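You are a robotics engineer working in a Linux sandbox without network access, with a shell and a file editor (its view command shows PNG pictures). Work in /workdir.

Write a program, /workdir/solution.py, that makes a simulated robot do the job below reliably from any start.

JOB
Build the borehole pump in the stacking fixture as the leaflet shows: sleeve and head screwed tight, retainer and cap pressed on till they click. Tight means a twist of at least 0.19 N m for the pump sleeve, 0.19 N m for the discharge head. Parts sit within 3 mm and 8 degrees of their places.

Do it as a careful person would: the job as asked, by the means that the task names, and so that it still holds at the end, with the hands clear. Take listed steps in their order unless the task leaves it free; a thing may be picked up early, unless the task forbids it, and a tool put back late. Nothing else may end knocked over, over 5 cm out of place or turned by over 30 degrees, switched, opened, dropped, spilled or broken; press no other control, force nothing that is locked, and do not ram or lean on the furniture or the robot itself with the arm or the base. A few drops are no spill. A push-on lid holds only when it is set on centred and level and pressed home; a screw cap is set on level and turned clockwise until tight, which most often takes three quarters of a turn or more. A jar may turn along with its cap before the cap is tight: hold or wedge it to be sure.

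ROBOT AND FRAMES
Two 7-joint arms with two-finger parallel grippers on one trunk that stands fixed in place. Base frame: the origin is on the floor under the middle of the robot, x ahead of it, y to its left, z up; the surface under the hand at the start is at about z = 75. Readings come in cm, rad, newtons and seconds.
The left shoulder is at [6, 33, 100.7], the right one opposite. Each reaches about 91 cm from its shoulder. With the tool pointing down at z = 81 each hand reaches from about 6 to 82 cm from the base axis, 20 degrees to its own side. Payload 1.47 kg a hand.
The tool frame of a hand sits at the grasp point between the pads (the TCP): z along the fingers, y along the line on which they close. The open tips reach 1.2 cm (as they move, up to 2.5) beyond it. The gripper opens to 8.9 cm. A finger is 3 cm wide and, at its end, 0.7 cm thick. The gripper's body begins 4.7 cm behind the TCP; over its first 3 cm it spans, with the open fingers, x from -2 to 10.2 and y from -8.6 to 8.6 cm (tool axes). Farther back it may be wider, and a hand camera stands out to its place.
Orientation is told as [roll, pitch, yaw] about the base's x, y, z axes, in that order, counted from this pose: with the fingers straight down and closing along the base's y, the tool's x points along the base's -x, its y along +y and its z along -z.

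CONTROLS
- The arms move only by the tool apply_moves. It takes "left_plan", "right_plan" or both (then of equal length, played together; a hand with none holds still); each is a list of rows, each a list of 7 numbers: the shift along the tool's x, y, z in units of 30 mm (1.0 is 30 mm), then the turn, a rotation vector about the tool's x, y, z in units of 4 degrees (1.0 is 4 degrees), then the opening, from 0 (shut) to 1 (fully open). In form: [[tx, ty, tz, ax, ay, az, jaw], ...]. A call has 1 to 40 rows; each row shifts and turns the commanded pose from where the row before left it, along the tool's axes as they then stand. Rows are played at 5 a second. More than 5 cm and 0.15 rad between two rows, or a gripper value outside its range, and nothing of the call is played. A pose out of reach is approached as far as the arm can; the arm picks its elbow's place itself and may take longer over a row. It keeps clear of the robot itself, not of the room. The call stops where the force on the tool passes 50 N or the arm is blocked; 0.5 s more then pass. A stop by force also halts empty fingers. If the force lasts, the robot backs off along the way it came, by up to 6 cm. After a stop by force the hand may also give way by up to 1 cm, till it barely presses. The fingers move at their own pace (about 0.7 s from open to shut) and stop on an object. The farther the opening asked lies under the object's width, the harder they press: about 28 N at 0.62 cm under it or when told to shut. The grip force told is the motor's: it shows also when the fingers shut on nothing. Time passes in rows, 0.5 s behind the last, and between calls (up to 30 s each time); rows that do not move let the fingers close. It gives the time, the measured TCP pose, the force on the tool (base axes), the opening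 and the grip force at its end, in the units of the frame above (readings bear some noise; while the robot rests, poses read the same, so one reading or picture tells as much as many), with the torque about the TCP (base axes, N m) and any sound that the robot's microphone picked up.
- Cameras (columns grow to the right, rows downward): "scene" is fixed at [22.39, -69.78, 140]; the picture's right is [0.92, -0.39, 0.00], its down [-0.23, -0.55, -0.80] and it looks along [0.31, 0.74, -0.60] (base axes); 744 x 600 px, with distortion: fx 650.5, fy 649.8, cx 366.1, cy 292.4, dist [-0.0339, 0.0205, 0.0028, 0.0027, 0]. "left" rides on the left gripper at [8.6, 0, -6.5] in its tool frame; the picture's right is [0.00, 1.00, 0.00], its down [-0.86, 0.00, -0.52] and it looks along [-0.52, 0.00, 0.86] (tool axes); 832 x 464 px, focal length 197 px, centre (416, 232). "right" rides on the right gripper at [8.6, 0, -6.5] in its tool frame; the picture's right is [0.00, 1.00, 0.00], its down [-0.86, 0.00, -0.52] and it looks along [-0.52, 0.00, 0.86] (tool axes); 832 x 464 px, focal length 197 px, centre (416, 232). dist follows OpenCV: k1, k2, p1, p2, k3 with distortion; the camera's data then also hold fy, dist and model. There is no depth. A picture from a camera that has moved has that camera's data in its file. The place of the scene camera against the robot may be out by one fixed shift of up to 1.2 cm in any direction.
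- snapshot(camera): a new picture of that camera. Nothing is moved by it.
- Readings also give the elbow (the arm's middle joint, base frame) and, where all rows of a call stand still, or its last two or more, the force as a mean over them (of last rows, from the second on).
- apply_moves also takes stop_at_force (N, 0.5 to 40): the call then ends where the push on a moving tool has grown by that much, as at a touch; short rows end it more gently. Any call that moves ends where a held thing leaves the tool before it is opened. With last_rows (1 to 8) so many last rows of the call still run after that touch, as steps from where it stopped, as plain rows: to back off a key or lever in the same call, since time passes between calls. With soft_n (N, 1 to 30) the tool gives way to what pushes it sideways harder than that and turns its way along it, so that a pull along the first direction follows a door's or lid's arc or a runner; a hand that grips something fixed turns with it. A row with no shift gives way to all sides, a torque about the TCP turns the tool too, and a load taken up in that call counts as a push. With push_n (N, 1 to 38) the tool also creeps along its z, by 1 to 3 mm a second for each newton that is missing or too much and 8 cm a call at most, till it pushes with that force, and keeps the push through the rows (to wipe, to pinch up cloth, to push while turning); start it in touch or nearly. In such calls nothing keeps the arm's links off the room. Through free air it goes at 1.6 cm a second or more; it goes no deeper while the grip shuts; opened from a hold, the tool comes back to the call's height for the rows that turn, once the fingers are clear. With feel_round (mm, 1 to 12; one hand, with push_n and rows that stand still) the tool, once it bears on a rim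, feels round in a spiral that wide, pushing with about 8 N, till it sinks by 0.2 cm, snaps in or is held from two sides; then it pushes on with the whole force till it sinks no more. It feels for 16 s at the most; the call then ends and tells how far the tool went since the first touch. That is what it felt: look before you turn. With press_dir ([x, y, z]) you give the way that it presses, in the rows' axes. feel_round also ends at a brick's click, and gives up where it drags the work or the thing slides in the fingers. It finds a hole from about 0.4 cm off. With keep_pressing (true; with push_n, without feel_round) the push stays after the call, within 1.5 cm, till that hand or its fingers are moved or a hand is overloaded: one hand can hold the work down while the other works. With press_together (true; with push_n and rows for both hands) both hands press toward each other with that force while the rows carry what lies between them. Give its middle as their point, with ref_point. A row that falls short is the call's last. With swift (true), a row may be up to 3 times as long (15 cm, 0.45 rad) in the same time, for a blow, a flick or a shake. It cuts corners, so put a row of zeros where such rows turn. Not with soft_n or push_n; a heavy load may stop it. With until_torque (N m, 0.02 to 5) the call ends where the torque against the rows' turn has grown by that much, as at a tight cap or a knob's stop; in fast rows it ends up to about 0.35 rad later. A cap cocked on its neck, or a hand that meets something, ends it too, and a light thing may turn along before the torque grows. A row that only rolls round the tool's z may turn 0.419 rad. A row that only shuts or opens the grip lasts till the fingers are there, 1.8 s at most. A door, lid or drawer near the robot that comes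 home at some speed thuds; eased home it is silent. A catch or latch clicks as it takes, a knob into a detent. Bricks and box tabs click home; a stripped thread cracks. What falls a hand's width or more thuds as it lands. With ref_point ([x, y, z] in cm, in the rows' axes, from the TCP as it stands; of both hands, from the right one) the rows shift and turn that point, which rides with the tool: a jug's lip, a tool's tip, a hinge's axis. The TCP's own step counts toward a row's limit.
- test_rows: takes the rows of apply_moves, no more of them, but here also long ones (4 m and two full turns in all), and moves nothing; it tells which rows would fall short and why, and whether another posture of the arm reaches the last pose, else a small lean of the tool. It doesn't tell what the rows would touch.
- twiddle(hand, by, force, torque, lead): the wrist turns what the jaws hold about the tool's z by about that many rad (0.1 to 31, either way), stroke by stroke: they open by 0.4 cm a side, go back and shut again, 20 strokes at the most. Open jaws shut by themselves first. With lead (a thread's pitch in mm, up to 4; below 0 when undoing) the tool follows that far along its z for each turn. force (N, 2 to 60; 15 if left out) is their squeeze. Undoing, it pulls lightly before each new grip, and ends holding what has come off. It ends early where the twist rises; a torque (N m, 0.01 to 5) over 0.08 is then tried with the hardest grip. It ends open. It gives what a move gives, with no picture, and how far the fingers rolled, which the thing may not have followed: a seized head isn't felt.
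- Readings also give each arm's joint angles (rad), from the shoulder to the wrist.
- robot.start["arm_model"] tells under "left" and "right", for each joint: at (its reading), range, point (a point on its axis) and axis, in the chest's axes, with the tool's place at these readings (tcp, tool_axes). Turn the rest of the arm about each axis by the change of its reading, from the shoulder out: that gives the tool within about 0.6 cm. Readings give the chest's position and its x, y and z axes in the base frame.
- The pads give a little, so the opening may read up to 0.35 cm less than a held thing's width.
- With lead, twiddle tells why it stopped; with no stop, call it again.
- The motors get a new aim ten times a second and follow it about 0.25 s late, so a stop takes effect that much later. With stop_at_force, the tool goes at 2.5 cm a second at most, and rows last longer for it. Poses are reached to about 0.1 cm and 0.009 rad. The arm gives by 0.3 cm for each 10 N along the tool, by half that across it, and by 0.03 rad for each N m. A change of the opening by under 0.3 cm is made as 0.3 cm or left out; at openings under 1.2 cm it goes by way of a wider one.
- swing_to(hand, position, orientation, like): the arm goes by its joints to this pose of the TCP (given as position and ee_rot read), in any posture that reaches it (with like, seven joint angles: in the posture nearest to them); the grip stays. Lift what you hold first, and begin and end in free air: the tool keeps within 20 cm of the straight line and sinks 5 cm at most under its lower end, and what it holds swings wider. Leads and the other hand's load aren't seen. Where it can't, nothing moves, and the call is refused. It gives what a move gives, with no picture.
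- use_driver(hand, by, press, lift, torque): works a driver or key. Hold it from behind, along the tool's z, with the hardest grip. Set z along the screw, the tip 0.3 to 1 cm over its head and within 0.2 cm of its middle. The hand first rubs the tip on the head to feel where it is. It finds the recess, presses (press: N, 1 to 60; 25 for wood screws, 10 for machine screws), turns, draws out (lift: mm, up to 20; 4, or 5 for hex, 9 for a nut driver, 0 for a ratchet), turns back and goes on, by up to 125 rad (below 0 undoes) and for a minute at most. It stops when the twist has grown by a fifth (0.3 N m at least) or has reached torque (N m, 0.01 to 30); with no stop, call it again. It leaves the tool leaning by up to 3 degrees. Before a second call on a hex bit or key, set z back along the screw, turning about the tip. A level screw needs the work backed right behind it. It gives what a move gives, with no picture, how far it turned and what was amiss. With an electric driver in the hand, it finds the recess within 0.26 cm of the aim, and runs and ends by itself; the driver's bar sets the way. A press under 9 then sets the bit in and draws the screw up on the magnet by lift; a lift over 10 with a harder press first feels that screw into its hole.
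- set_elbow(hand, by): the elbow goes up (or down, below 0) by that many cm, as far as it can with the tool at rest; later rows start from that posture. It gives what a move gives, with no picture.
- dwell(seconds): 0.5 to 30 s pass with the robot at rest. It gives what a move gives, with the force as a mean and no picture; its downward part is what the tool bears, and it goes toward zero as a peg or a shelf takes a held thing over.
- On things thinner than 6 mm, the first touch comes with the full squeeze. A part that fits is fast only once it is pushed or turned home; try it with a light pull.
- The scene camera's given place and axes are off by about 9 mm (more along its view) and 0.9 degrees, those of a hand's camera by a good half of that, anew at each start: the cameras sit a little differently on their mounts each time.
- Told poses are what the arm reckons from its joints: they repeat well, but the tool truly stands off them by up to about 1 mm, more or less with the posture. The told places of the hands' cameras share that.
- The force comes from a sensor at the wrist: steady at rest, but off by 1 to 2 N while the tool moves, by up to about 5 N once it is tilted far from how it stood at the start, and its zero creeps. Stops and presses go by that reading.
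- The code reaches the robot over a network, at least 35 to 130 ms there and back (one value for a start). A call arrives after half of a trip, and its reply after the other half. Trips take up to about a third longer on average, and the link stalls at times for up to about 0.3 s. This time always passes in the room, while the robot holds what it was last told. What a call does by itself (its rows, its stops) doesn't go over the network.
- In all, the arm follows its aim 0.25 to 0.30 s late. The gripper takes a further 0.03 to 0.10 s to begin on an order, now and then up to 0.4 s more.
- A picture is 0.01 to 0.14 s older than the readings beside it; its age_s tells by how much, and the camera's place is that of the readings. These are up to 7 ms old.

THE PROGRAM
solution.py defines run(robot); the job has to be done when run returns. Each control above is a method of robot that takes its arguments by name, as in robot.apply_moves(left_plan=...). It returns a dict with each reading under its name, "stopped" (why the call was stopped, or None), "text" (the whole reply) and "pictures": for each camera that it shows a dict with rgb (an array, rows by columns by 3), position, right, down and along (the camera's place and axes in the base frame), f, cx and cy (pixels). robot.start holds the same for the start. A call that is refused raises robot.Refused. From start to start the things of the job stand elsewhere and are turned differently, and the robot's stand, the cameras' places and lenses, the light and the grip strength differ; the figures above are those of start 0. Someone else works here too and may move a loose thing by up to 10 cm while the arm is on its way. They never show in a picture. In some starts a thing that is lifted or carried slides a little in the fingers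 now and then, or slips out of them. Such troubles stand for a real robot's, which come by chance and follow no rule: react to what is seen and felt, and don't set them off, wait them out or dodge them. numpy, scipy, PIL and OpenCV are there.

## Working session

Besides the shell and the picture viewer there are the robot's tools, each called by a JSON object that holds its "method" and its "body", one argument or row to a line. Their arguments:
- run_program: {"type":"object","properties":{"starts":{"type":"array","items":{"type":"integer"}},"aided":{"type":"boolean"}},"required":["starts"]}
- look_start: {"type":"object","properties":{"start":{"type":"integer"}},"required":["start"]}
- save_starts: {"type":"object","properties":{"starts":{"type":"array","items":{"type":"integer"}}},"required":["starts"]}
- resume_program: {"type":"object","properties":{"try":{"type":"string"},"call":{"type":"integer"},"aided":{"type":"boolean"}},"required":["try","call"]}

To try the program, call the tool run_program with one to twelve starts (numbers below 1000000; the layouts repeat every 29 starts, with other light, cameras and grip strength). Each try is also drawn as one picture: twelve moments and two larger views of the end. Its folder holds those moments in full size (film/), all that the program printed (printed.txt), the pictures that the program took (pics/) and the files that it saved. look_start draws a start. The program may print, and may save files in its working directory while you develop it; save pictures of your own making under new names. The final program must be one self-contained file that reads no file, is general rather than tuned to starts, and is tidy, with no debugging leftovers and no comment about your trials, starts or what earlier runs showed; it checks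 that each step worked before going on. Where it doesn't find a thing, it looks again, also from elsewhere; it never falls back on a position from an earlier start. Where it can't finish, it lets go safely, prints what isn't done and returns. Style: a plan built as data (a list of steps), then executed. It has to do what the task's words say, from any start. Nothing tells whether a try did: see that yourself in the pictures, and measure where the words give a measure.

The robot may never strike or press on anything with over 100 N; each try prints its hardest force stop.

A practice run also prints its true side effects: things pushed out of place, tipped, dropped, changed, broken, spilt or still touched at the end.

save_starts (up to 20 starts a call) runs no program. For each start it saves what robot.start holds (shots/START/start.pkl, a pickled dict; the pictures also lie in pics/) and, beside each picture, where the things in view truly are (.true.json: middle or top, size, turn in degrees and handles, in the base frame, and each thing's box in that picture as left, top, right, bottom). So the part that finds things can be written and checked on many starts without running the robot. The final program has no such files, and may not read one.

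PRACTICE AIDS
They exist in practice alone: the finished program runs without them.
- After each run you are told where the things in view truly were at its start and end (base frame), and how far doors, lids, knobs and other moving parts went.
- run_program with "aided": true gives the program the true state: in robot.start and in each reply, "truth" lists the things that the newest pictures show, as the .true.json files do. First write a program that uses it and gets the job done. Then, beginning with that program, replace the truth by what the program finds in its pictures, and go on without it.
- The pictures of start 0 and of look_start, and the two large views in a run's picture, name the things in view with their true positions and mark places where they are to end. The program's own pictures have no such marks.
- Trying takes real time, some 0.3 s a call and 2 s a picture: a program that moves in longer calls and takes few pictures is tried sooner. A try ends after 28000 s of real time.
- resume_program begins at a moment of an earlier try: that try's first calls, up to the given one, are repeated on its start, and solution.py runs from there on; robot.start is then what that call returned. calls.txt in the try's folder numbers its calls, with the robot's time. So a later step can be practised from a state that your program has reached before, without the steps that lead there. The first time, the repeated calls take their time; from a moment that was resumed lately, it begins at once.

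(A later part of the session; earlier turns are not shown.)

```bash
cd /workdir && cat src/g_bench.py src/h_plan.py src/i_scout.py
```

```text
# ---------------------------------------------------------------- what is known of the bench

class Bench:
    """The leaflet, the fixture with what is built in it, and the loose parts."""

    def __init__(self, leaflet, fixture):
        self.leaflet, self.fixture = leaflet, fixture
        self.loose, self.built, self.block = [], [], None
        self.sleeve_proved = False    # whether it is known which end of the sleeve is its top
        self.last_seen = {}           # for each kind, where a part of it went missing
        self.dropped = set()          # kinds of which the missing part may lie in any pose
        sheet = box_corners(np.linspace(-LEAFLET_WIDTH / 2, LEAFLET_WIDTH / 2, 36), np.linspace(0, LEAFLET_SLANT, 26), [0])
        face = leaflet.points(sheet[:, 0], sheet[:, 1])
        prop = face + np.outer(19 * (1 - sheet[:, 1] / LEAFLET_SLANT), heading(leaflet.yaw))
        plate = fixture.world(box_corners(np.linspace(-5.5, 5.5, 12), np.linspace(-6.5, 6.5, 14), [1.0]))
        bolts = fixture.world(box_corners((-4.5, 4.5), (-5.5, 5.5), [1.5]))
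        shelf = fixture.pos + box_corners(np.linspace(27, 45, 7), np.linspace(-70, 70, 48), [58])
        post = fixture.pos + box_corners(np.linspace(31.5, 37, 3), np.linspace(13, 19.5, 4), np.arange(1, 58, 2.0))
        self.fixed = np.vstack([face, prop[::2], plate, bolts, fixture.surface(), shelf, post])

    def parts(self, kind):
        return [part for part in self.loose if part.kind == kind]

    def others(self, part=None):
        """The things that stand on the bench besides this part."""
        things = self.loose + [self.block] * (self.block is not None)
        return [other for other in things if part is None or np.linalg.norm(other.middle - part.middle) > 0.01]

    def surroundings(self, without=None):
        return np.vstack([self.fixed] + [part.surface() for part in self.others(without)])

    def stack(self):
        return np.vstack([self.fixture.surface()] + [part.surface() for part in self.built])

    def obstacles(self, without=None):
        return np.vstack([self.surroundings(without), self.stack()])

    def top(self):
        return float(self.stack()[:, 2].max())

    def last(self, kind):
        return [part for part in [self.fixture] + self.built if part.kind == kind][-1]

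    def blockers(self, part=None):
        return [other for other in self.built + self.others(part) if other is not part]

    def on_floor(self, spot):
        """This place at the height of the bench, or of the fixture's plate where that lies under it."""
        return np.r_[spot[:2], BENCH_Z + np.all(np.abs(spot - self.fixture.pos)[:2] < (5.5, 6.5))]

    @staticmethod
    def in_block(part):
        return part.kind == "shaft" and part.upright and abs(part.pos[2] - BENCH_Z - SHAFT_IN_BLOCK) < 0.1

    def add(self, part):
        self.loose.append(part)
        self.dropped.discard(part.kind)
        self.sleeve_proved &= part.kind != "sleeve"
        if self.in_block(part):
            self.block = Part("block", part.pos - SHAFT_IN_BLOCK * UP)

    def sight(self, part, views, spread=0.6, reach=6, blockers=()):
        """Fits a resting part to the views. Returns it with the share of edges borne out."""
        sway = 0.01 * self.in_block(part)
        near = [other for other in [*self.built, self.block, *blockers] if other is not None]
        return fit(part, views, (spread, spread, 0, sway, sway, 0.15 * part.lying), reach, near, pivot=part.spot)

    def finder(self, views, around, span, without=None, plate=True):
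        """A finder for the bench, or for a stretch around a place, to which the known things are explained."""
        low, high = self.fixture.pos - [24.5, 60, 0], self.fixture.pos + [34, 60, 0]
        if around is not None:
            around = np.clip(around, low, high)
            low, high = np.maximum(low, around - span), np.minimum(high, around + span)
        finder = Finder(views, low, high, [self.leaflet.corners()])
        finder.end_at(self.fixture.pos[0] - 26)
        finder.explain(*[hull for part in [self.fixture] + self.built + self.others(without) for hull in part.hulls()])
        if plate:
            finder.explain(self.fixture.world(box_corners((-5.5, 5.5), (-6.5, 6.5), (0, 1))))
        return finder

    def laid_out(self, finder, kind, count):
        """Matches of a kind of part the way it is laid out for the job, as (score, part)."""
        found = [(score, Part(kind, spot + SHAFT_IN_BLOCK * (kind == "shaft") * UP)) for spot, score in finder.find(kind, count)]
        if kind == "sleeve":
            yaws = np.radians(np.arange(0, 180, 7.5))
            found += [(score, Part.resting(kind, spot, np.pi / 2, yaws[turned.argmax()]))
                      for spot, score, turned in finder.find_turned([sleeve_pattern(yaw) for yaw in yaws], "thing", count)]
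        return found

    def fallen(self, finder, kind, count):
        """Matches of a kind of part in any pose in which it can come to rest, as (score, part)."""
        found = []
        for tilt in np.radians(KINDS[kind].rests):
            yaws = np.radians(np.arange(0, 360, 7.5 if KINDS[kind].height > 9 else 15)) if np.sin(tilt) > 0.1 else [0.0]
            patterns = [Part.resting(kind, np.zeros(3), tilt, yaw).pattern() for yaw in yaws]
            for spot, _, scores in finder.find_turned(patterns, KINDS[kind].colour, count):
                quarters = {scores[i:i + len(yaws) // 4 + 1].argmax() + i for i in range(0, len(yaws), len(yaws) // 4 + 1)}
                found += [(scores[i], Part.resting(kind, self.on_floor(spot), tilt, yaws[i]))
                          for i in quarters if scores[i] > scores.max() - 0.25]
        return found

    def judged(self, matches, views, reach):
        """The matches fitted to the views that show them best, as (merit, part)."""
        found = []
        for score, part in matches:
            if score > 0.25:
                best = sorted(views, key=lambda view: -view.worth(part.surface()))[:2]
                part, support = self.sight(part, best, reach=reach)
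                found.append((score + support, part))
        return sorted(found, key=lambda one: -one[0])

    def search(self, views, kinds, around=None, least=1.27):
        """Looks in the views for parts of these kinds, laid out as usual, and notes those that it finds."""
        wanted = list(kinds)
        for _ in range(2 * bool(views)):
            finder = self.finder(views, around, 16)
            matches = [one for kind in set(wanted) for one in self.laid_out(finder, kind, wanted.count(kind) + 2)]
            for merit, part in self.judged(matches, views, 3):
                if merit > least and part.kind in wanted and self.vacant(part):
                    wanted.remove(part.kind)
                    self.add(part)
            if len(wanted) in (0, len(kinds)):
                break

    def suspects(self, views, kind):
        """What looks like this kind of part in any pose, the likeliest first."""
        if not views:
            return []
        finder = self.finder(views, None, 0, plate=False)
        matches = self.fallen(finder, kind, 2) + self.laid_out(finder, kind, 2)
        return [part for merit, part in self.judged(matches, views, 3) if merit > 0.95 and not self.overlaps(part)]

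    def examine(self, part, views):
        """How a fallen part lies, from near views. Returns it with the share of edges borne out."""
        finder, blockers = self.finder(views, part.middle, 4, part, plate=False), self.blockers(part)
        trials = [trial for _, trial in self.judged(self.fallen(finder, part.kind, 1) + [(1, part)], views, 8)]
        trials = sorted(trials, key=lambda trial: -evidence(trial, views, blockers))[:3]
        leaning = [fit(trial, views, (0.3, 0.3, 0.4, 0.2, 0.2, 0.2), 6, blockers, pivot=trial.middle)[0] for trial in trials]
        best = max(trials + leaning, key=lambda trial: evidence(trial, views, blockers) - 25 * (trial in leaning))
        return self.sight(Part.resting(best.kind, best.spot, best.tilt, best.yaw), views, 0.2, 2)

    def vacant(self, part):
        """Whether no known thing is in this part's place."""
        taken = np.vstack([self.fixed[self.fixed[:, 2] < BENCH_Z + 3]] + [p.surface() for p in self.others()])
        return np.linalg.norm(taken[:, :2] - part.middle[:2], axis=1).min() > 0.6 * part.size.radius + 0.2

    def overlaps(self, part):
        """Whether this part would reach deep into the stack."""
        cuts = part.size.sections
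        return any(np.linalg.norm(self.stack() - part.world(z * UP), axis=1).min() < 0.4 * r - 0.3 for r, z in cuts)

    def refresh(self, view):
        """Notes which loose parts have left their places, and looks for them nearby."""
        for part in list(self.loose):
            body = self.block if self.in_block(part) else part
            pixels = view.project(body.middle + 0.8 * (body.surface() - body.middle))
            seen = view.sample(view.free_mask(4), pixels) > 0.99
            if seen.mean() > 0.6 and np.linalg.norm(part.pos - view.camera()[0]) < 45 \
                    and view.sample(view.colour("bench"), pixels)[seen].mean() > 0.7 \
                    and self.sight(part, [view], reach=3)[1] < (0.3 if part.kind == "sleeve" else 0.6):
                self.forget(part)
                self.search([view], [part.kind], part.pos)

    def forget(self, part, dropped=False):
        self.loose.remove(part)
        self.last_seen[part.kind] = part.middle
        if dropped:
            self.dropped.add(part.kind)
        elif self.in_block(part):
            self.block = None


# ---------------------------------------------------------------- the plan

@dataclass(frozen=True)
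class Step:
    """One step of the leaflet. Heights are those of the part's foot over the bench."""
    kind: str
    onto: str                  # the part that it is lined up with
    entry: float               # where it first meets that part
    seat: float                # where it comes to rest
    slack: float = 0.3         # how far from its seat it may seem to stand
    finish: str = "release"    # or "screw" or "click"
    sinks: float = 0.0         # how much farther that takes it
    key: float = 0.0           # for a hexagon: its misfit for each rad that it is turned amiss
    leans: tuple = (0.0, -0.26, -0.52, -0.75, 0.26, 0.52)    # of the tool against the part's axis, the best first
    trial: object = None       # a trial fit that tells which end of the part is its top
    on_bench: bool = False     # done on a part that stands loose


STAGE_FLOOR, STAGE_HEIGHT, SHAFT_TIP = 6.6, 2.4, 17.8
PAST_SHAFT = (-0.6, -0.68, 0.6, -0.78)    # leans that let the bare shaft pass beside the gripper
STRAIGHT = (0.0,)
THREAD = 18.7                             # how far a threaded part turns till it is tight

# On the thread in the sleeve's top the head rests a little over this seat; in the other end it sinks under it.
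HEAD_IN_SLEEVE = Step("head", "sleeve", 13.4, 12.12, 0.65, leans=STRAIGHT, on_bench=True)


def stage(number):
    seat = STAGE_FLOOR + number * STAGE_HEIGHT
    leans = PAST_SHAFT if number < 2 else Step.leans
    return [Step("impeller", "shaft", SHAFT_TIP, seat, key=0.8, leans=leans),
            Step("diffuser", "shaft", SHAFT_TIP, seat, leans=leans)]


PLAN = [
    Step("housing", "fixture", 2.2, 1.0, 0.45, key=2.0),
    Step("shaft", "housing", 6.6, 4.0, 0.9),
    *stage(0), *stage(1), *stage(2), *stage(3),
    Step("bearing", "shaft", SHAFT_TIP, 16.2),
    Step("sleeve", "bearing", 17.5, 6.15, 0.35, "screw", 0.55, leans=STRAIGHT, trial=HEAD_IN_SLEEVE),
    Step("head", "sleeve", 19.0, 17.95, 0.35, "screw", 0.45, leans=STRAIGHT),
    Step("poppet", "head", 22.5, 19.6, 1.0),
    Step("retainer", "head", 22.9, 21.97, 0.25, "click", 0.1, leans=STRAIGHT),
    Step("cap", "retainer", 23.65, 22.9, 0.22, "click", 0.2, leans=STRAIGHT),
]


# ---------------------------------------------------------------- moving about and looking

CAMERA = np.array([8.6, 0.0, -6.5])
LOOKOUTS = np.array([(-3, 8), (-3, -8), (0, 32), (0, -32), (12, 34), (12, -34), (-12, 44), (-12, -44)], float)


class Scout:
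    """Moves the hands about, one at a time, and keeps up with where things are."""

    def __init__(self, robot):
        self.robot = robot
        self.hands = [Hand(robot, name) for name in ("left", "right")]
        self.active = self.hands[1]
        self.bench = None
        self.axis = {}          # the fixture's middle as each arm reckons it
        self.key_angle = 0.0    # heading of a flat of the hexagon that the next keyed part has to match

    def other(self, hand):
        return self.hands[hand is self.hands[0]]

    def hand_for(self, place):
        return self.hands[int(place[1] < self.bench.fixture.pos[1])]

    def obstacles(self, hand):
        return np.vstack([self.bench.obstacles(), *self.other(hand).hulls()])

    def travel(self, hand, pos, rot):
        front = max(self.bench.fixture.pos[0] - 12, 38.0)
        hubs = [(front, y) for y in (self.bench.fixture.pos[1], pos[1], hand.pos[1])]
        stations = hand.route(pos, rot, self.obstacles(hand), hubs)
        stopped = hand.play(hand.path(stations) + stations[-1:])
        if stopped:
            raise Setback("the %s hand was stopped on its way: %s" % (hand.name, stopped))

    def park(self, hand):
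        pos = np.array([max(32.0, self.bench.fixture.pos[0] - 16), hand.chain.side * 52.0, BENCH_Z + 28])
        self.travel(hand, pos, attitude(hand.chain.bearing(pos) + np.pi))
        hand.raise_elbow()

    def use(self, hand):
        if hand is not self.active:
            self.park(self.active)
        self.active = hand

    def look(self, hand):
        view = hand.view_of(self.robot.snapshot(camera=hand.name))
        view.screens = self.other(hand).hulls()
        return view

    def look_from(self, hand, poses):
        """A picture from the first of these poses that the hand can go to, as a list of one or none."""
        for pos, rot in poses:
            self.use(hand)
            try:
                self.travel(hand, pos, rot)
            except NoWay:
                continue
            return [self.look(hand)]
        return []

    def glance(self, hand, target, twist, elevation, lean, distances, spread=0.8, size=4.5):
        """A picture from near of a target, with nothing beyond its own size in the line of sight."""
        self.use(hand)
        obstacles, boxes = self.obstacles(hand), hand.boxes()

        def vantages():
            for distance in distances:
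                for aside in sorted(np.arange(-spread, spread + 0.01, spread / 4), key=abs):
                    yaw = hand.chain.bearing(target) + twist + aside
                    rot, sight = attitude(yaw, lean), np.sin(elevation) * UP - np.cos(elevation) * heading(yaw)
                    pos, along = target + distance * sight - rot @ CAMERA, (obstacles - target) @ sight
                    hiding = (along > size) & (along < distance) & (obstacles[:, 2] > BENCH_Z + 1.5) \
                        & (np.linalg.norm(np.cross(obstacles - target, sight), axis=1) < 1.5)
                    if not hiding.any() and headroom(pos, rot, boxes, obstacles) > 1.0 \
                            and hand.reaches(pos, rot, obstacles):
                        yield pos, rot

        return self.look_from(hand, vantages())

    def glances(self, hand, part, elevation):
        """Pictures from near of a part that is not among the known things, from two sides."""
        self.bench.loose.append(part)
        try:
            return [view for twist in (2.3, 4.0) for view in self.glance(
                hand, part.middle, twist, elevation, 0.0, (17, 21, 25, 29), size=max(4.5, part.size.height / 2 + 1))]
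        finally:
            self.bench.loose.remove(part)

    def overview(self, hand, offset):
        """A picture from high over a place of the bench, given against the fixture."""
        eye, fixed = self.bench.fixture.pos + np.r_[offset, 37.0], self.bench.fixed
        yaws = [np.pi * (1 + hand.chain.side / 2), np.pi]
        rots = [attitude(yaw, lean) for lean in (-0.3, -0.55) for yaw in yaws[::1 if abs(offset[1]) > 15 else -1]]
        poses = [(eye - rot @ CAMERA, rot) for rot in rots]
        return self.look_from(hand, (pose for pose in poses
                                     if hand.reaches(*pose, fixed) and clearance(*pose, hand.boxes(), fixed) > 2))

    def missing(self):
        kinds = [step.kind for step in PLAN]
        for part in self.bench.built + self.bench.loose + [hand.load for hand in self.hands if hand.load]:
            if part.kind in kinds:
                kinds.remove(part.kind)
        return kinds

    def lay_out(self, views):
        leaflet = find_leaflet(views)
        spot = Finder(views, (30, -25), (80, 35), [leaflet.corners()]).find("fixture")[0][0]
        self.bench = Bench(leaflet, Part("fixture", spot))

    def survey(self):
        """Finds the leaflet, the fixture and the parts, and the errors of the cameras' mounts."""
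        seen = {hand: [hand.view_of(self.robot.start)] for hand in self.hands}
        for hand in self.hands:
            hand.unwind()
        for _ in range(3):
            self.lay_out(seen[self.hands[0]] + seen[self.hands[1]])
            supports = []
            for hand in self.hands:
                for ahead, aside in ((0, 32), (-3, 8)):
                    seen[hand] += self.overview(hand, (ahead, hand.chain.side * aside))
                hand.mount[:] = 0
                fixture, support = calibrate(hand.mount, self.bench.fixture, seen[hand])
                self.axis[hand] = fixture.pos
                supports.append(support)
            if min(supports) > 0.5:
                break
        else:
            raise Trouble("the fixture is not to be seen")
        self.bench = Bench(self.bench.leaflet, Part("fixture", np.mean(list(self.axis.values()), 0)))
        self.bench.search([view for hand in self.hands for view in seen[hand][1:]], self.missing())
        for hand in self.hands[::-1]:
            self.calibrate(hand, seen[hand][1:])

    def calibrate(self, hand, views):
        for twist, elevation, lean in ((np.pi, 1.3, -0.2), (1.7, 0.9, 0.0), (4.6, 0.8, 0.3)):
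            views = views + self.glance(hand, self.axis[hand] + 2 * UP, twist, elevation, lean, (16, 20, 24, 28))
        fixture = calibrate(hand.mount, Part("fixture", self.axis[hand]), views)[0]
        self.axis[hand], self.key_angle = fixture.pos, rotvec_of(fixture.rot)[2]

    def seek(self, kind):
        """The loose parts of a kind. While one of them is missing, it looks from place after place."""
        bench, views, checked = self.bench, [], []
        last = (bench.last_seen.get(kind, bench.fixture.pos) - bench.fixture.pos)[:2]
        for offset in [last] + sorted(LOOKOUTS, key=lambda offset: np.linalg.norm(offset - last)):
            if kind in self.missing():
                views += self.overview(self.hands[int(offset[1] < 0)], offset)
                bench.search(views[-1:], [other for other in self.missing() if other not in bench.dropped])
                if kind in bench.dropped:
                    self.seek_fallen(kind, views[-2:], checked)
        if not bench.parts(kind):
            self.seek_fallen(kind, views, checked)
        if not bench.parts(kind):
            part, support = max(checked, key=lambda one: one[1], default=(None, 0))
            if support < 0.42:
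                raise Trouble("the %s is not to be seen" % kind)
            bench.add(part)
        return bench.parts(kind)

    def seek_fallen(self, kind, views, checked):
        """Inspects the likeliest places, not yet checked, where the views seem to show this kind of part in any pose."""
        fresh = (part for part in self.bench.suspects(views, kind)
                 if all(np.linalg.norm(part.middle - other.middle) > 3 for other, _ in checked))
        for part, support in map(self.inspect, islice(fresh, 2)):
            checked.append((part, support))
            if support > 0.55:
                return self.bench.add(part)

    def inspect(self, part):
        """Looks from near at a part that may have fallen here. Returns it as it lies, with the share of edges borne out."""
        hand = self.hand_for(part.middle)
        views = self.glances(hand, part, 0.95) or self.glances(self.other(hand), part, 0.95)
        return self.bench.examine(part, views) if views else (part, 0)

    def confirm(self, part, view, reach=7, blockers=()):
        """Sets a loose part to where this view shows it."""
        self.bench.refresh(view)
        if part not in self.bench.loose:
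            raise Setback("the %s has been moved" % part.kind)
        guesses = [part] + [part.swung(-0.1), part.swung(0.1)] * part.lying
        fitted, support = max((self.bench.sight(guess, [view], reach=reach, blockers=blockers) for guess in guesses),
                              key=lambda one: one[1])
        if support < 0.4:
            self.bench.forget(part)
            self.bench.search([view], [part.kind], part.pos)
            raise Setback("the %s is not where it was seen" % part.kind)
        part.become(fitted)
```

```bash
cd /workdir && cat src/j_handler.py
```

```text
# ---------------------------------------------------------------- picking up and setting down

SPINS = np.radians(np.arange(0, 360, 15))
RELEASES = (0.79, 0.58, -1.05, 1.05, -0.79, -1.3, 1.3, -1.57, 1.57)    # leans of the tool when it has turned a part
QUARTER = np.radians(92)                                               # the most that one grasp turns a part
CROSSWISE = (-1.3, -1.57, 1.3, -1.05, 1.05, 1.57, 0.79)                # leans that take a lying shaft to its seat


def pose_for(load, spot, spin, tilt=0.0):
    """The tool's pose that holds its load over a spot, upright or tilted so that the tool leans less."""
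    rot = turn(spin * UP) @ load.rot.T
    rot = rot @ turn([0, np.sign(lean_of(rot)) * tilt, 0])
    held = Part(load.kind, rot @ load.pos, rot @ load.rot)
    short = held.spot[2] + 0.15 - lowest(np.zeros(3), rot, hand_boxes(held.width)[len(HAND_BODY):])
    return spot - held.spot + max(short, 0) * (spot[2] < BENCH_Z + 0.5) * UP, rot


def squared(load):
    """A load as the pads set it: with its axis midway between them."""
    axis = load.rot[:, 2]
    rot = turn(np.cross(axis, axis * [1, 0, 1])) @ load.rot
    return Part(load.kind, load.pos * [1, 0, 1], rot)


def release_tilt(load):
    """The least tilt at which the hand can let its load go on the bench, so that it rights itself or lies."""
    rights = 0.75 * np.arctan2(load.size.outline[0, 0], load.size.height / 2)
    for tilt in [*np.arange(0, rights, 0.05), *np.radians(load.size.rests[1:])]:
        if lowest(*pose_for(load, BENCH_Z * UP, 0.0, tilt), HAND_BODY) > BENCH_Z + 0.45:
            return tilt
    return np.pi


def righting(part):
    """The tilt to which one grasp can bring a part, and the leans against its axis that do so."""
    goal = max(0.0, part.tilt - QUARTER)
    goal = np.pi / 2 if goal > 1.1 else goal
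    return goal, Step.leans if part.upright else [np.sign(lean) * (goal + abs(lean)) for lean in RELEASES]


class Handler(Scout):
    """Takes parts up and stands them down."""

    def base(self, hand, step):
        """The place on the bench over which a step is done."""
        return self.bench.parts(step.onto)[0].pos if step.on_bench else self.axis[hand]

    def placing(self, hand, load, spot, rise, spins=SPINS, tilt=0.0):
        """The best spin with which the hand can lower its load onto a spot from this height, or None."""
        around, stack = self.bench.surroundings(), self.bench.stack()
        fingers = hand_boxes((load.size.width if tilt == 0 and load.rot[2, 2] < -0.7 else load.size.band[0]) + 2)
        in_fixture = np.linalg.norm((spot - self.bench.fixture.pos)[:2]) < 2
        boxes, cramped = np.vstack([fingers, load.boxes()]) if tilt else fingers, None
        poses = {spin: pose_for(load, spot, spin, tilt) for spin in spins}
        for spin in sorted(spins, key=lambda spin: abs(hand.chain.twist(*poses[spin]) - np.pi)):
            pos, rot = poses[spin]
            if all(hand.reaches(pos + up * UP, rot, around) for up in (rise, 0)):
                room = min(headroom(pos, rot, boxes, around), 4 * headroom(pos, rot, HAND_BODY if in_fixture else boxes, stack))
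                if room > 1.2:
                    return spin
                if room > 0.4 and cramped is None:
                    cramped = spin
        return cramped

    def choose(self, parts, leans, serves):
        """The best hand, part, spin and lean for a grasp that serves its purpose, or None."""
        options, verdicts = [], {}
        for part in parts:
            for rank, lean in enumerate(leans):
                for spin in (0.0, np.pi) if part.lying else SPINS:
                    pos, rot = part.grasp(spin, lean)
                    if rot[2, 2] > -0.2 or lowest(pos, rot, HAND_BODY) < BENCH_Z + 0.45:
                        continue
                    for hand in self.hands:
                        across = max(0.0, hand.chain.side * (self.bench.fixture.pos[1] - pos[1]))
                        failed = sum(np.linalg.norm(rotvec_of(rot.T @ old)) < 0.5 for old in part.tried)
                        cost = 2 * rank + across / 6 + abs(hand.chain.twist(pos, rot) - np.pi) \
                            + (hand is not self.active) + 3 * failed
                        options.append((cost, hand, part, spin, lean, pos, rot))
        options.sort(key=lambda option: option[0])
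        obstacles = {part: self.bench.obstacles(part) for part in parts}
        for margin in (1.2, 0.6, 0.2):
            for _, hand, part, spin, lean, pos, rot in options:
                if verdicts.get((hand, lean)) is False \
                        or headroom(pos, rot, hand_boxes(part.width + 2), obstacles[part]) < margin \
                        or not all(hand.reaches(pos + up * UP, rot, obstacles[part]) for up in (0, 8)):
                    continue
                verdicts[hand, lean] = serves(hand, Part(part.kind, (part.pos - pos) @ rot, rot.T @ part.rot))
                if verdicts[hand, lean]:
                    return hand, part, spin, lean
        return None

    def choose_for(self, step, parts):
        """The best grasp that takes one of these parts straight to its seat, or None."""
        def serves(hand, load):
            seat = self.base(hand, step) + step.seat * UP
            return self.placing(hand, load, seat, step.entry + 2 - step.seat) is not None

        return self.choose([part for part in parts if part.upright], step.leans, serves) \
            or self.choose([part for part in parts if part.lying and part.kind == "shaft"], CROSSWISE, serves)

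    def handy(self, part, step):
        """Whether a part could be taken from where it rests, for its step or to be stood up."""
        if part.upright or part.kind == "shaft":
            return self.choose_for(step, [part]) is not None
        return self.choose([part], righting(part)[1], lambda hand, load: True) is not None

    def free_spots(self, hand, load, step, home=None):
        """Clear places of the bench where the hand can let its load go, the handy ones first: (spot, spin, tilt)."""
        middle, obstacles, tilt = self.bench.fixture.pos, self.bench.obstacles(), release_tilt(load)
        spots = middle + box_corners(np.arange(-17, 12, 2.0), np.arange(-44, 45, 2.0), [0])
        low = obstacles[obstacles[:, 2] < BENCH_Z + 22][::2, :2]
        rooms = np.array([np.linalg.norm(low - spot[:2], axis=1).min() for spot in spots])
        costs = np.linalg.norm(spots - middle - [-6, hand.chain.side * 18, 0], axis=1) - 4 * np.minimum(rooms, 11)
        best, awkward = [home] * (home is not None), []
        for index in np.argsort(costs):
            if len(best) < 50 and rooms[index] > load.size.radius + 2 \
                    and all(np.linalg.norm(spots[index] - spot) > 4.5 for spot in best):
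                best.append(spots[index])
        for spot in best:
            for spins in [SPINS] if tilt == 0 else sorted(SPINS.reshape(-1, 3), key=lambda spins: abs(
                    hand.chain.twist(*pose_for(load, spot, spins[1], tilt)) - np.pi)):
                spin = self.placing(hand, load, spot, 8, spins, tilt)
                if spin is not None:
                    pos, rot = pose_for(load, spot, spin, tilt)
                    if self.handy(Part(load.kind, pos + rot @ load.pos, rot @ load.rot), step):
                        yield spot, spin, tilt
                    else:
                        awkward.append((spot, spin, tilt))
        yield from awkward

    def foot_key(self, hand, part):
        """How far the housing's frame has to be turned for x to face a flat of its foot."""
        target = part.pos + 0.6 * UP
        views = self.glance(hand, target, np.pi, 0.52, 0.45, (20,), 2.0) \
            or self.glance(hand, target, np.pi, 0.6, 0.35, (27,), 2.0)
        for view in views:
            self.confirm(part, view)
        return foot_angle(part, views)

    def pick(self, step, hand, part, spin, lean):
        self.use(hand)
        key = self.foot_key(hand, part) if part.kind == "housing" and part.upright else 0.0
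        hand.opening = min(part.width + 2, FULL_GAP)
        pos, rot = part.grasp(spin, lean)
        part.tried.append(rot)
        rise = (max(BENCH_Z + 6.5, part.top + 1.5) - lowest(pos, rot, hand_boxes(part.width))) * UP
        self.travel(hand, pos + rise, rot)
        self.confirm(part, self.look(hand))
        pos, rot = part.grasp(spin, lean)
        try:
            if hand.move(pos + rise, rot) or hand.move(pos, step=0.5, rest=1, stop_at_force=8):
                raise Setback("the fingers met something on their way down to the %s" % part.kind)
            view = self.look(hand)
            self.confirm(part, view, 4)
            if part.kind == "impeller" and part.upright:
                key = bore_angle(part, [view])
            self.close(hand, part)
        except Setback:
            hand.grip(part.width + 2)
            hand.move(hand.pos + rise)
            if len(part.tried) > 1 and part in self.bench.loose:
                self.bench.forget(part, dropped=True)
            raise
        if part.kind == "shaft":
            key = np.arctan2(*(hand.at_rot[:, 1] @ part.rot)[1::-1])
        self.bench.loose.remove(part)
        hand.hold(part.moved(np.r_[0, 0, 0, key * part.rot[:, 2]]))
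        hand.load, hand.load_gap, hand.origin, hand.errand = squared(hand.load), hand.gap, part, step
        on_stack = np.linalg.norm((part.pos - self.bench.fixture.pos)[:2]) < 2
        hand.move(hand.pos + max(3, on_stack * (self.bench.top() + 1 - part.pos[2])) * UP, step=1.0)

    def close(self, hand, part):
        hand.grip(0)
        if part.kind == "shaft" and part.upright and 0.06 < hand.gap - part.width < 0.4:
            hand.grip(part.width + 1)
            hand.move(hand.pos, turn(0.35 * UP) @ hand.rot)
            hand.grip(0)
        if abs(hand.gap - part.width) > 0.35:
            raise Setback("the fingers did not close on the %s" % part.kind)

    def check_load(self, hand, view):
        """Takes from a view how the part sits in the fingers."""
        held, blockers = hand.held(), [self.bench.fixture] + self.bench.blockers()
        frame = dict(axes=hand.at_rot, pivot=hand.at + hand.at_rot[:, 2])
        firm, loose = (0.12, 0.06, 0.1, 0.004, 0.02, 0.004), (0.5, 0.06, 0.5, 0.004, 0.15, 0.004)
        slid = Part(held.kind, held.pos - 0.45 * UP, held.rot)
        fits = [(*fit(guess, [view], spreads, reach, blockers, **frame), doubt)
                for guess, spreads, reach, doubt in ((held, firm, 3, 0.0), (slid, firm, 3, 0.12), (held, loose, 14, 0.27))]
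        hand.hold(max(fits, key=lambda one: one[1] - one[2])[0])

    def let_go(self, hand, clear):
        """Opens the fingers and lifts them to a height."""
        hand.load = None
        hand.grip(max(hand.gap + 1.6, hand.opening))
        hand.move(hand.pos + max(0.5, clear - lowest(hand.pos, hand.rot, hand.boxes())) * UP, step=1.5, rest=1)

    def set_down(self, hand, home=None):
        """Lets the held part go on a clear place of the bench, as upright as the grasp allows.

        Returns the height at which it seemed to be when it touched down.
        """
        for place in islice(self.free_spots(hand, hand.load, hand.errand, home), 12):
            pos, rot = pose_for(hand.load, *place)
            views = self.look_from(hand, [(pos + 4 * UP, rot)])
            if views:
                break
        else:
            raise Trouble("there is no place to put the %s" % hand.load.kind)
        self.check_load(hand, views[0])
        pos, rot = pose_for(hand.load, *place)
        spare = lowest(pos, rot, hand_boxes(hand.gap)) - BENCH_Z - 0.1
        hand.move(pos + 1.0 * UP, rot, step=1.0, rest=1)
        hand.move(pos - np.clip(spare, 0, 0.8) * UP, step=0.12, stop_at_force=5)
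        held, tilt = hand.held(), place[2]
        stays = tilt == 0 or (held.lying and held.size.height > 4 * held.size.radius)
        part = Part.resting(held.kind, self.bench.on_floor(held.spot), tilt * stays, held.yaw)
        self.let_go(hand, part.top + 1.5)
        self.bench.loose.append(part)
        if not stays:
            self.bench.forget(part, dropped=True)
        return held.spot[2] - part.spot[2]

    def restand(self, step, parts):
        """Stands one of these parts on a clear place, turned toward upright. Returns whether there was a way."""
        for part in sorted(parts, key=lambda part: part.tilt):
            either_end = part.kind == "sleeve" and part.lying and not self.bench.sleeve_proved
            for tilt, leans in (righting(part), (part.tilt, [part.tilt + lean for lean in Step.leans])):
                choice = self.choose([part] + [part.reversed()] * either_end, leans, lambda hand, load:
                                     release_tilt(load) < tilt + 0.1 and any(self.free_spots(hand, load, step)))
                if choice:
                    hand, chosen, spin, lean = choice
                    part.become(chosen)
                    self.pick(step, hand, part, spin, lean)
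                    self.set_down(hand)
                    return True
        return False
```

```bash
cd /workdir && cat src/k_builder.py; cat dev/z_debug.py dev/x_drops.py
```

```text
# ---------------------------------------------------------------- building

SIXTH = np.pi / 3


class WayIn:
    """Weighs where the way in lies, as a change of x, y and spin, from the touches that did not find it."""

    def __init__(self, around, key, centred):
        shifts = [0.0] if centred else np.arange(-0.51, 0.52, 0.03)
        spins = np.radians(np.arange(-30, 30, 1.5)) if key else [0.0]
        grid = np.stack(np.meshgrid(shifts, shifts, spins, indexing="ij"), -1)
        self.prior = (1 + (grid[..., :2] ** 2).sum(-1) / 0.14 ** 2) ** -2 / (1 + (grid[..., 2] * key / 0.08) ** 2)
        self.guesses, self.key, self.centred = grid + around, key, centred
        self.misfits, self.heights = [], []

    def misfit(self, place):
        off = self.guesses - place
        return np.hypot(off[..., 0], off[..., 1]) * (not self.centred) + self.key * np.abs(wrap(off[..., 2], SIXTH))

    def note(self, aimed, touched, height):
        self.misfits.append(self.misfit(touched))
        self.heights.append(height)
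        self.prior = self.prior * (0.03 + ramp(np.minimum(self.misfit(aimed), self.misfits[-1]), 0.03, 0.11))

    def best(self):
        """The likeliest place. On a chamfer, a touch is the deeper the nearer it is to the way in."""
        misfits, heights = np.array(self.misfits), np.reshape(self.heights, (-1, 1, 1, 1))
        agreement = 0.0
        for slope in (0, 1, 2):
            floors = heights - slope * np.minimum(misfits, 0.25)
            agreement = agreement + np.prod(1 / (1 + ((floors - floors.mean(0)) / 0.08) ** 2), 0)
        weights = ndimage.gaussian_filter(self.prior * agreement, 1.0, mode="nearest")
        return self.guesses[np.unravel_index(weights.argmax(), weights.shape)]


class Builder(Handler):
    """Carries out the steps of the plan."""

    def fetch(self, step):
        """Takes up a part so that it can go to its seat; if need be it first stands it up or in a better place."""
        for _ in range(7):
            parts = self.seek(step.kind)
            if step.trial and parts[0].upright and not self.bench.sleeve_proved:
                self.try_out(step.trial)
                continue
            choice = self.choose_for(step, parts)
            if choice:
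                self.pick(step, *choice)
                return choice[0]
            if not self.restand(step, parts):
                break
        raise Trouble("the %s cannot be taken hold of" % step.kind)

    def try_out(self, trial):
        """Rests the head in the standing sleeve: how deep it sinks tells which end is up."""
        hand = self.fetch(trial)
        home = self.bench.on_floor(hand.origin.spot) if hand.origin.spot[2] < BENCH_Z + 1.5 else None
        self.insert(hand, trial)
        height = self.height_of_load(hand)
        hand.move(hand.pos + 3 * UP, step=0.3)
        over = height - self.set_down(hand, home) - trial.seat
        if 0.1 < abs(over) < 0.45 and self.bench.parts(trial.onto):
            sleeve = self.bench.parts(trial.onto)[0]
            sleeve.become(sleeve if over > 0 else sleeve.reversed())
            self.bench.sleeve_proved = True

    def height_of_load(self, hand):
        self.check_load(hand, self.look(hand))
        return hand.held().pos[2] - BENCH_Z

    def sight_mouth(self, hand, step, view):
        """Where the axis of the part that takes the held one passes the height of entry."""
        if step.on_bench:
            self.confirm(self.bench.parts(step.onto)[0], view, blockers=[hand.held()])
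        axis = self.base(hand, step)
        if not step.on_bench and step.onto != "shaft":
            built = self.bench.last(step.onto)
            target = Part(built.kind, np.r_[axis[:2], built.pos[2]], built.rot)
            fitted, support = fit(target, [view], (0.1, 0.1, 0.05, 0, 0, 0), 4, self.bench.blockers(built) + [hand.held()])
            if support < 0.25:
                raise Trouble("the %s is no longer in its place" % step.onto)
            axis = fitted.pos if support > 0.6 else axis
        return np.r_[axis[:2], BENCH_Z + step.entry]

    def bring(self, hand, foot, spin, within=0.04):
        """Moves the held part upright to a place, till the measured pose bears that out."""
        hand.move(*pose_for(hand.load, foot, spin), step=1.0, rest=1)
        for _ in range(2):
            miss = foot - hand.held().pos
            if np.linalg.norm(miss[:2]) < within:
                break
            hand.move(hand.pos + miss, rest=1)

    def line_up(self, hand, step):
        """Brings the held part over its seat. Returns its spin and the place where it is to enter."""
        base, spins = self.base(hand, step), self.key_angle + SIXTH * np.arange(6) if step.key else SPINS
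        spin = self.placing(hand, hand.load, base + step.seat * UP, step.entry + 2 - step.seat, spins)
        if spin is None:
            raise Setback("the %s cannot be brought to its seat as it is held" % step.kind)
        pos, rot = pose_for(hand.load, base + (step.entry + 1.6) * UP, spin)
        obstacles = self.obstacles(hand)
        asides = [pos + shift * heading(yaw_of(rot)) for shift in (3.5, 2.0)]
        self.travel(hand, next((aside for aside in asides if hand.reaches(aside, rot, obstacles)
                                and headroom(aside, rot, hand.boxes(), obstacles) > 0.8), pos), rot)
        view = self.look(hand)
        self.check_load(hand, view)
        mouth = self.sight_mouth(hand, step, view)
        hand.move(*pose_for(hand.load, mouth + 1.6 * UP, spin), step=1.5)
        self.bring(hand, mouth + 0.5 * UP, spin)
        return spin, mouth

    def lower(self, hand, stations):
        """Lowers the held part through (foot, step) stations till it touches. Returns the foot's height."""
        offset, poses, start = hand.pos - hand.held().pos, [], (hand.pos, hand.rot)
        for foot, step in stations:
            if foot[2] + offset[2] < start[0][2]:
                poses += hand.line(start, (foot + offset, hand.rot), step)
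                start = poses[-1]
        hand.play(poses, stop_at_force=6)
        return hand.held().pos[2] - BENCH_Z

    def insert(self, hand, step):
        """Lowers the held part onto its seat, feeling for the way in where it is held up."""
        spin, mouth = self.line_up(hand, step)
        seat, change, way = np.r_[mouth[:2], BENCH_Z + step.seat], np.zeros(3), None
        narrow = mouth - min(2.2 if step.onto == "shaft" else 0.8, step.entry - step.seat) * UP
        stations = [(narrow, 0.14), (seat + 0.8 * UP, 0.45), (seat - (step.slack + 0.6) * UP, 0.12)]
        for touch in range(24):
            height = self.lower(hand, [(foot + np.r_[change[:2], 0], pace) for foot, pace in stations])
            believed = hand.held().pos
            if abs(height - step.seat) > step.slack and touch % 6 == 0:
                height = self.height_of_load(hand)
            guided = step.onto == "shaft" and height < step.seat + 1.3 and touch > 7
            if guided or height < step.seat + step.slack:
                break
            if np.linalg.norm(hand.held().pos - believed) < 0.12:
                if way is None or height < min(way.heights) - 0.45:
                    at_key = abs(height - step.entry + 1.6 * (step.onto == "shaft")) < 0.6
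                    way = WayIn(change, step.key * at_key, at_key and step.kind == "impeller")
                way.note(change, np.r_[(hand.held().pos - mouth)[:2], change[2]], height)
                change = way.best()
            hand.move(hand.pos + 0.4 * UP)
            self.bring(hand, np.r_[mouth[:2] + change[:2], BENCH_Z + height + 0.4], spin + change[2], 0.06)
        if not guided and abs(height - step.seat) > step.slack + 0.25 * (height < step.seat):
            hand.move(np.r_[(hand.pos + mouth - hand.held().pos)[:2], hand.pos[2]])
            hand.move(hand.pos + (step.entry + 1.5 - height) * UP, step=1.0)
            raise Setback("the %s does not come to rest on its seat" % step.kind)
        if step.kind == "shaft" or step.key:
            self.key_angle = spin + change[2]

    def leave(self, hand):
        """Lets the held part go on the stack and lifts the fingers clear. Returns the part."""
        part = hand.held()
        self.let_go(hand, max(self.bench.top(), part.top) + 1.5)
        return part

    def release(self, hand, step):
        """Lets the part go and checks that it sits on its seat."""
        part, seated = self.leave(hand), Part(step.kind, self.axis[hand] + step.seat * UP)
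        views = [self.look(hand)]
        fitted, support = fit(seated, views, (0.15, 0.15, 0.1, 0.01, 0.01, 0), 5, self.bench.blockers())
        if not borne_out(fitted, support, views) or fitted.pos[2] > seated.pos[2] + 0.3:
            hand.lost = part
            raise Setback("the %s needs a second look" % step.kind)

    def screw(self, hand, step):
        """Turns the part clockwise till the twist shows it to be tight, and checks that it has gone its turns."""
        part, rolled, tight = hand.held(), 0.0, False
        hand.load = None
        while not tight and rolled < 2 * THREAD:
            angle, stopped = hand.twiddle(24, torque=0.3)
            rolled, tight = rolled + max(angle, 1.0), "torque asked" in stopped
        if tight and rolled < 0.7 * THREAD:
            hand.twiddle(-rolled - 1)
        self.let_go(hand, part.top + 1.5)
        if not tight or rolled < 0.7 * THREAD:
            hand.lost = part
            raise Setback("the %s has not taken its thread" % step.kind)

    def click(self, hand, step):
        """Presses the part home with the shut fingertips till it is heard to snap in."""
        part = self.leave(hand)
        hand.grip(0)
        over = np.r_[part.middle[:2], part.top + tip_reach(0) + 0.3]
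        for force in (28, 36):
            if "snap" not in hand.heard:
                hand.move(over, step=0.5, rest=1)
                hand.press(force)
        hand.move(over + 1.5 * UP, step=0.5)
        if "snap" not in hand.heard:
            hand.lost = part
            raise Setback("the %s has not clicked home" % step.kind)

    def find_on_seat(self, hand, step):
        """The step's part where it stands on or over its seat, or None."""
        base, blockers = self.base(hand, step), self.bench.blockers() + [self.bench.fixture]
        ghost = Part(step.kind, base + min(step.entry, step.seat + 2) * UP)
        views = [self.look(hand)] + self.glances(hand, ghost, 0.8)
        fits = [fit(Part(step.kind, base + height * UP), views, (0.15, 0.15, 0.2, 0.04, 0.04, 0), 3, blockers)
                for height in np.arange(step.seat - step.sinks, step.entry + 0.3, 0.45)]
        part, support = max(fits, key=lambda one: evidence(one[0], views, blockers))
        return part if borne_out(part, support, views) else None

    def recover(self, hand):
        """Finds out where a part has got to that has left the fingers. Returns whether its step is done."""
        lost, step = hand.lost, hand.errand
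        hand.opening = lost.size.radius * 2 + 1
        self.let_go(hand, max(lost.top + 1.5, BENCH_Z + lost.size.height + 3))
        part = None
        if np.linalg.norm(lost.pos - hand.origin.pos) < 4.5:
            part, support = self.bench.sight(hand.origin, [self.look(hand)])
            part = part if support > 0.6 else None
        seated = False
        if part is None and step.kind == lost.kind and (not step.on_bench or self.bench.parts(step.onto)) \
                and np.linalg.norm((lost.pos - self.base(hand, step))[:2]) < 4.5:
            part = self.find_on_seat(hand, step)
            seated = part is not None and step.finish == "release" and not step.on_bench \
                and part.pos[2] < BENCH_Z + step.seat + 0.35
        hand.lost = None
        if part is None:
            self.bench.loose.append(lost)
            self.bench.forget(lost, dropped=True)
        elif not seated:
            self.bench.loose.append(part)
        return seated

    def make_room(self):
        """Before the stack grows, moves away the parts that it would hem in."""
        bench, steps = self.bench, {step.kind: step for step in PLAN[2:]}
        for part in [part for part in bench.loose if part.kind in steps]:
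            if part in bench.loose and np.linalg.norm((part.middle - bench.fixture.pos)[:2]) < (19 if part.lying else 15):
                bench.built = [Part(step.kind, bench.fixture.pos + step.seat * UP)
                               for step in PLAN[:PLAN.index(steps[part.kind])]]
                hemmed = part.lying or not self.handy(part, steps[part.kind])
                bench.built = []
                if hemmed:
                    self.restand(steps[part.kind], [part])

    def build(self, step):
        if self.active.lost is not None and self.recover(self.active):
            return
        if self.active.load is not None:
            self.set_down(self.active)
        if not self.bench.built:
            self.make_room()
        hand = self.fetch(step)
        hand.heard = ""
        self.insert(hand, step)
        getattr(self, step.finish)(hand, step)

    def carry_out(self, step):
        for _ in range(8):
            try:
                self.build(step)
            except Setback as setback:
                print("Trying again:", setback)
            else:
                self.bench.built.append(Part(step.kind, self.bench.fixture.pos + (step.seat - step.sinks) * UP))
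                return
        raise Trouble("the %s could not be fitted" % step.kind)

    def stand_clear(self):
        """Puts down what is still held, and takes the hand away from the work."""
        for _ in range(3):
            try:
                if self.active.load is not None:
                    self.set_down(self.active)
                self.active.opening = FULL_GAP
                return self.park(self.active)
            except (Trouble, Setback, self.robot.Refused) as trouble:
                print("While standing clear:", trouble)


def run(robot):
    builder, done = Builder(robot), 0
    try:
        builder.survey()
        for step in PLAN:
            builder.carry_out(step)
            done += 1
        print("The pump is built.")
    except (Trouble, Setback, robot.Refused) as trouble:
        print("Stopped: %s. Not fitted: %s." % (trouble, ", ".join(step.kind for step in PLAN[done:])))
    builder.stand_clear()


# ================================================================ development only
import pickle as _pickle, time as _time, traceback as _traceback
_LOG = []
_REPLIES = []
_NOW = [0, 0.0]


def _r(v, n=2):
    return np.round(np.asarray(v, float), n).tolist()


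def _log(*a):
    _LOG.append("[%d %.0fs] " % tuple(_NOW) + " ".join(str(x) for x in a))


class _Robot:
    def __init__(self, robot):
        self._robot, self.start, self.Refused = robot, robot.start, robot.Refused
        self._keep("start", {}, robot.start)

    def _keep(self, name, kw, reply):
        r = dict(reply)
        r["pictures"] = {c: {k: v for k, v in p.items() if k != "rgb"} for c, p in (reply.get("pictures") or {}).items()}
        _REPLIES.append((name, kw, r))

    def __getattr__(self, name):
        def call(**kw):
            _NOW[0] += 1
            try:
                reply = getattr(self._robot, name)(**kw)
            except self.Refused as e:
                _log("REFUSED", name, e)
                _REPLIES.append((name, kw, str(e)))
                raise
            _NOW[1] = reply.get("time_s", _NOW[1])
            self._keep(name, kw, reply)
            extra = [l for l in reply["text"].split("\n") if l and not l.startswith(("left_", "right_", "chest", "time_s", "truth")) and "joints allow" not in l and "stops so far" not in l]
            extra = [l.split("; the commanded")[0].replace("the force on the tool changed by as much as was asked", "touch") for l in extra]
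            if name != "snapshot" and (reply.get("stopped") or extra):
                h = kw.get("hand") or ("left" if "left_plan" in kw else "right")
                _log("  <%s>" % name, " | ".join(extra)[:330], "F", reply.get(h + "_force"), "T", reply.get(h + "_torque"))
            return reply
        return call


def _trace(owner, name, show):
    inner = getattr(owner, name) if not isinstance(owner, dict) else owner[name]

    def wrapped(*a, **k):
        out = inner(*a, **k)
        try:
            text = show(out, *a, **k)
            if text:
                _log(text)
        except Exception as e:
            _log("trace error", name, repr(e))
        return out
    if isinstance(owner, dict):
        owner[name] = wrapped
    else:
        setattr(owner, name, wrapped)


def _tilt(rot):
    return _r(np.degrees(rot[:2, 2]), 1)


_trace(globals(), "fit", lambda o, b, v, s, reach=6, *a, **k: not _QUIET and "    fit %s r%s sup %.2f at %s d %s tilt %s" % (
    b.kind, reach, o[1], _r(o[0].pos), _r(o[0].pos - b.pos), _tilt(o[0].rot)))
_trace(globals(), "calibrate", lambda o, m, f, v: "calib n%d %s fixture %s yaw %.3f sup %.2f" % (
    len(v), _r(m, 3), _r(o[0].pos), rotvec_of(o[0].rot)[2], o[1]))
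_trace(globals(), "foot_angle", lambda o, b, v: "    foot_angle %.1f n%d" % (np.degrees(o), len(v)))
_trace(globals(), "bore_angle", lambda o, *a: "    bore_angle %.1f" % np.degrees(o))
_show = lambda p: "%s %s tilt %.0f yaw %.0f" % (p.kind, _r(p.spot, 1), np.degrees(p.tilt), np.degrees(p.yaw))
_trace(Bench, "search", lambda o, s, v, kinds, *a, **k: kinds and "search %s -> %s" % (
    kinds if len(kinds) < 5 else len(kinds), [(p.kind, _r(p.middle[:2], 1)) for p in s.loose if p.kind in kinds]))
_trace(Bench, "suspects", lambda o, *a: "suspects %s" % [_show(p) for p in o[:4]])
_trace(Bench, "examine", lambda o, s, p, v: "examine n%d %s sup %.2f" % (len(v), _show(o[0]), o[1]))
_trace(Bench, "forget", lambda o, s, p, dropped=False: "forget %s dropped %s" % (_show(p), dropped))
_trace(Handler, "choose", lambda o, s, ps, *a: ps and not _QUIET and "choose " + ("None" if o is None else "%s %s spin %.0f lean %.2f" % (
    o[0].name, _show(o[1]), np.degrees(o[2]), o[3])))
_trace(Handler, "close", lambda o, s, h, p: "  closed gap %.2f joints %s" % (h.gap, _r(h.joints, 1)))
_trace(Handler, "set_down", lambda o, s, h, *a: "SET DOWN %s" % _show(s.bench.loose[-1]))
_trace(Hand, "move", lambda o, h, *a, **k: k.get("stop_at_force") == 5 and h.load and "  bench touch at %.2f %s" % (h.held().spot[2] - 75, bool(o)))
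_trace(Builder, "sight_mouth", lambda o, s, h, st, *a: "  mouth-axis %s joints %s" % (_r(o - s.base(h, st)), _r(h.joints, 1)))
_trace(Builder, "lower", lambda o, s, h, *a: "  lowered to %.2f off axis %s F %s gap %.2f" % (
    o, _r((h.held().pos - s.base(h, h.errand))[:2]), _r(h.force, 1), h.gap))
_trace(Builder, "height_of_load", lambda o, *a: "  height %.2f" % o)
_trace(Builder, "try_out", lambda o, s, *a: "TRIAL proved %s tilt %s" % (s.bench.sleeve_proved, [round(p.tilt, 1) for p in s.bench.parts("sleeve")]))
_trace(Builder, "find_on_seat", lambda o, *a: "on seat: %s" % (o and _show(o)))
_trace(Builder, "recover", lambda o, *a: "recover -> %s" % o)
_trace(Hand, "press", lambda o, h, f: "  pressed %d at %s F %s" % (f, _r(h.at), _r(h.force, 1)))
_trace(Builder, "carry_out", lambda o, s, step: "BUILT %s" % step.kind)
_QUIET = []


def _hush(owner, name):
    inner = getattr(owner, name)

    def wrapped(*a, **k):
        _QUIET.append(1)
        try:
            return inner(*a, **k)
        finally:
            _QUIET.pop()
    setattr(owner, name, wrapped)


for _n in ("search", "suspects", "examine"):
    _hush(Bench, _n)
_hush(Builder, "find_on_seat")
_hush(Handler, "handy")
_run, _print = run, print


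def print(*a):
    _log("PRINT", *a)
    _print(*a)


def run(robot):
    t0 = _time.process_time()
    try:
        _run(_Robot(robot))
    except Exception:
        _log(_traceback.format_exc())
        _print(_traceback.format_exc()[-600:])
    _log("cpu %.0f s, peak %.0f MB" % (_time.process_time() - t0, __import__("resource").getrusage(0).ru_maxrss / 1024))
    open("log.txt", "w").write("\n".join(_LOG) + "\n")
    _pickle.dump(_REPLIES, open("replies.pkl", "wb"))


# rehearsal of drop recovery: lets the load go now and then on its way
_play = Hand.play
_DROP = dict(rng=None, count=0, last=None)


def _dropping(self, poses, **options):
    if _DROP["rng"] is None:
        _DROP["rng"] = np.random.default_rng(int(abs(self.robot.start["left_position"][0] * 1000 + self.robot.start["right_position"][1] * 77)))
    rng = _DROP["rng"]
    if self.load is not None and not options and len(poses) > 6 and _DROP["last"] is not self.origin \
            and np.linalg.norm(poses[-1][0] - self.pos) > 6:
        _DROP["last"] = self.origin
        if rng.uniform() < (0.14 if self.load.kind in ("impeller", "diffuser") else 0.4) and _DROP["count"] < 6:
            _DROP["count"] += 1
            k = int(rng.integers(2, max(3, min(10, 0.6 * len(poses)))))
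            _play(self, poses[:k])
            stations = [(self.pos, self.rot)] + poses[k:k + 2]
            rows = [[*((p1 - p0) @ r0 / 3.0), *(np.degrees(rotvec_of(r0.T @ r1)) / 4), min(1, (self.gap + 2.2) / FULL_GAP)]
                    for (p0, r0), (p1, r1) in zip(stations, stations[1:])]
            self.note(self.robot.apply_moves(**{self.name + "_plan": np.array(rows).tolist()}))
            self.pos, self.rot = stations[-1]
            _log("DROP", self.load.kind, "at", _r(self.held().spot, 1))
            self.feel_load("left the tool")
    return _play(self, poses, **options)


Hand.play = _dropping
```

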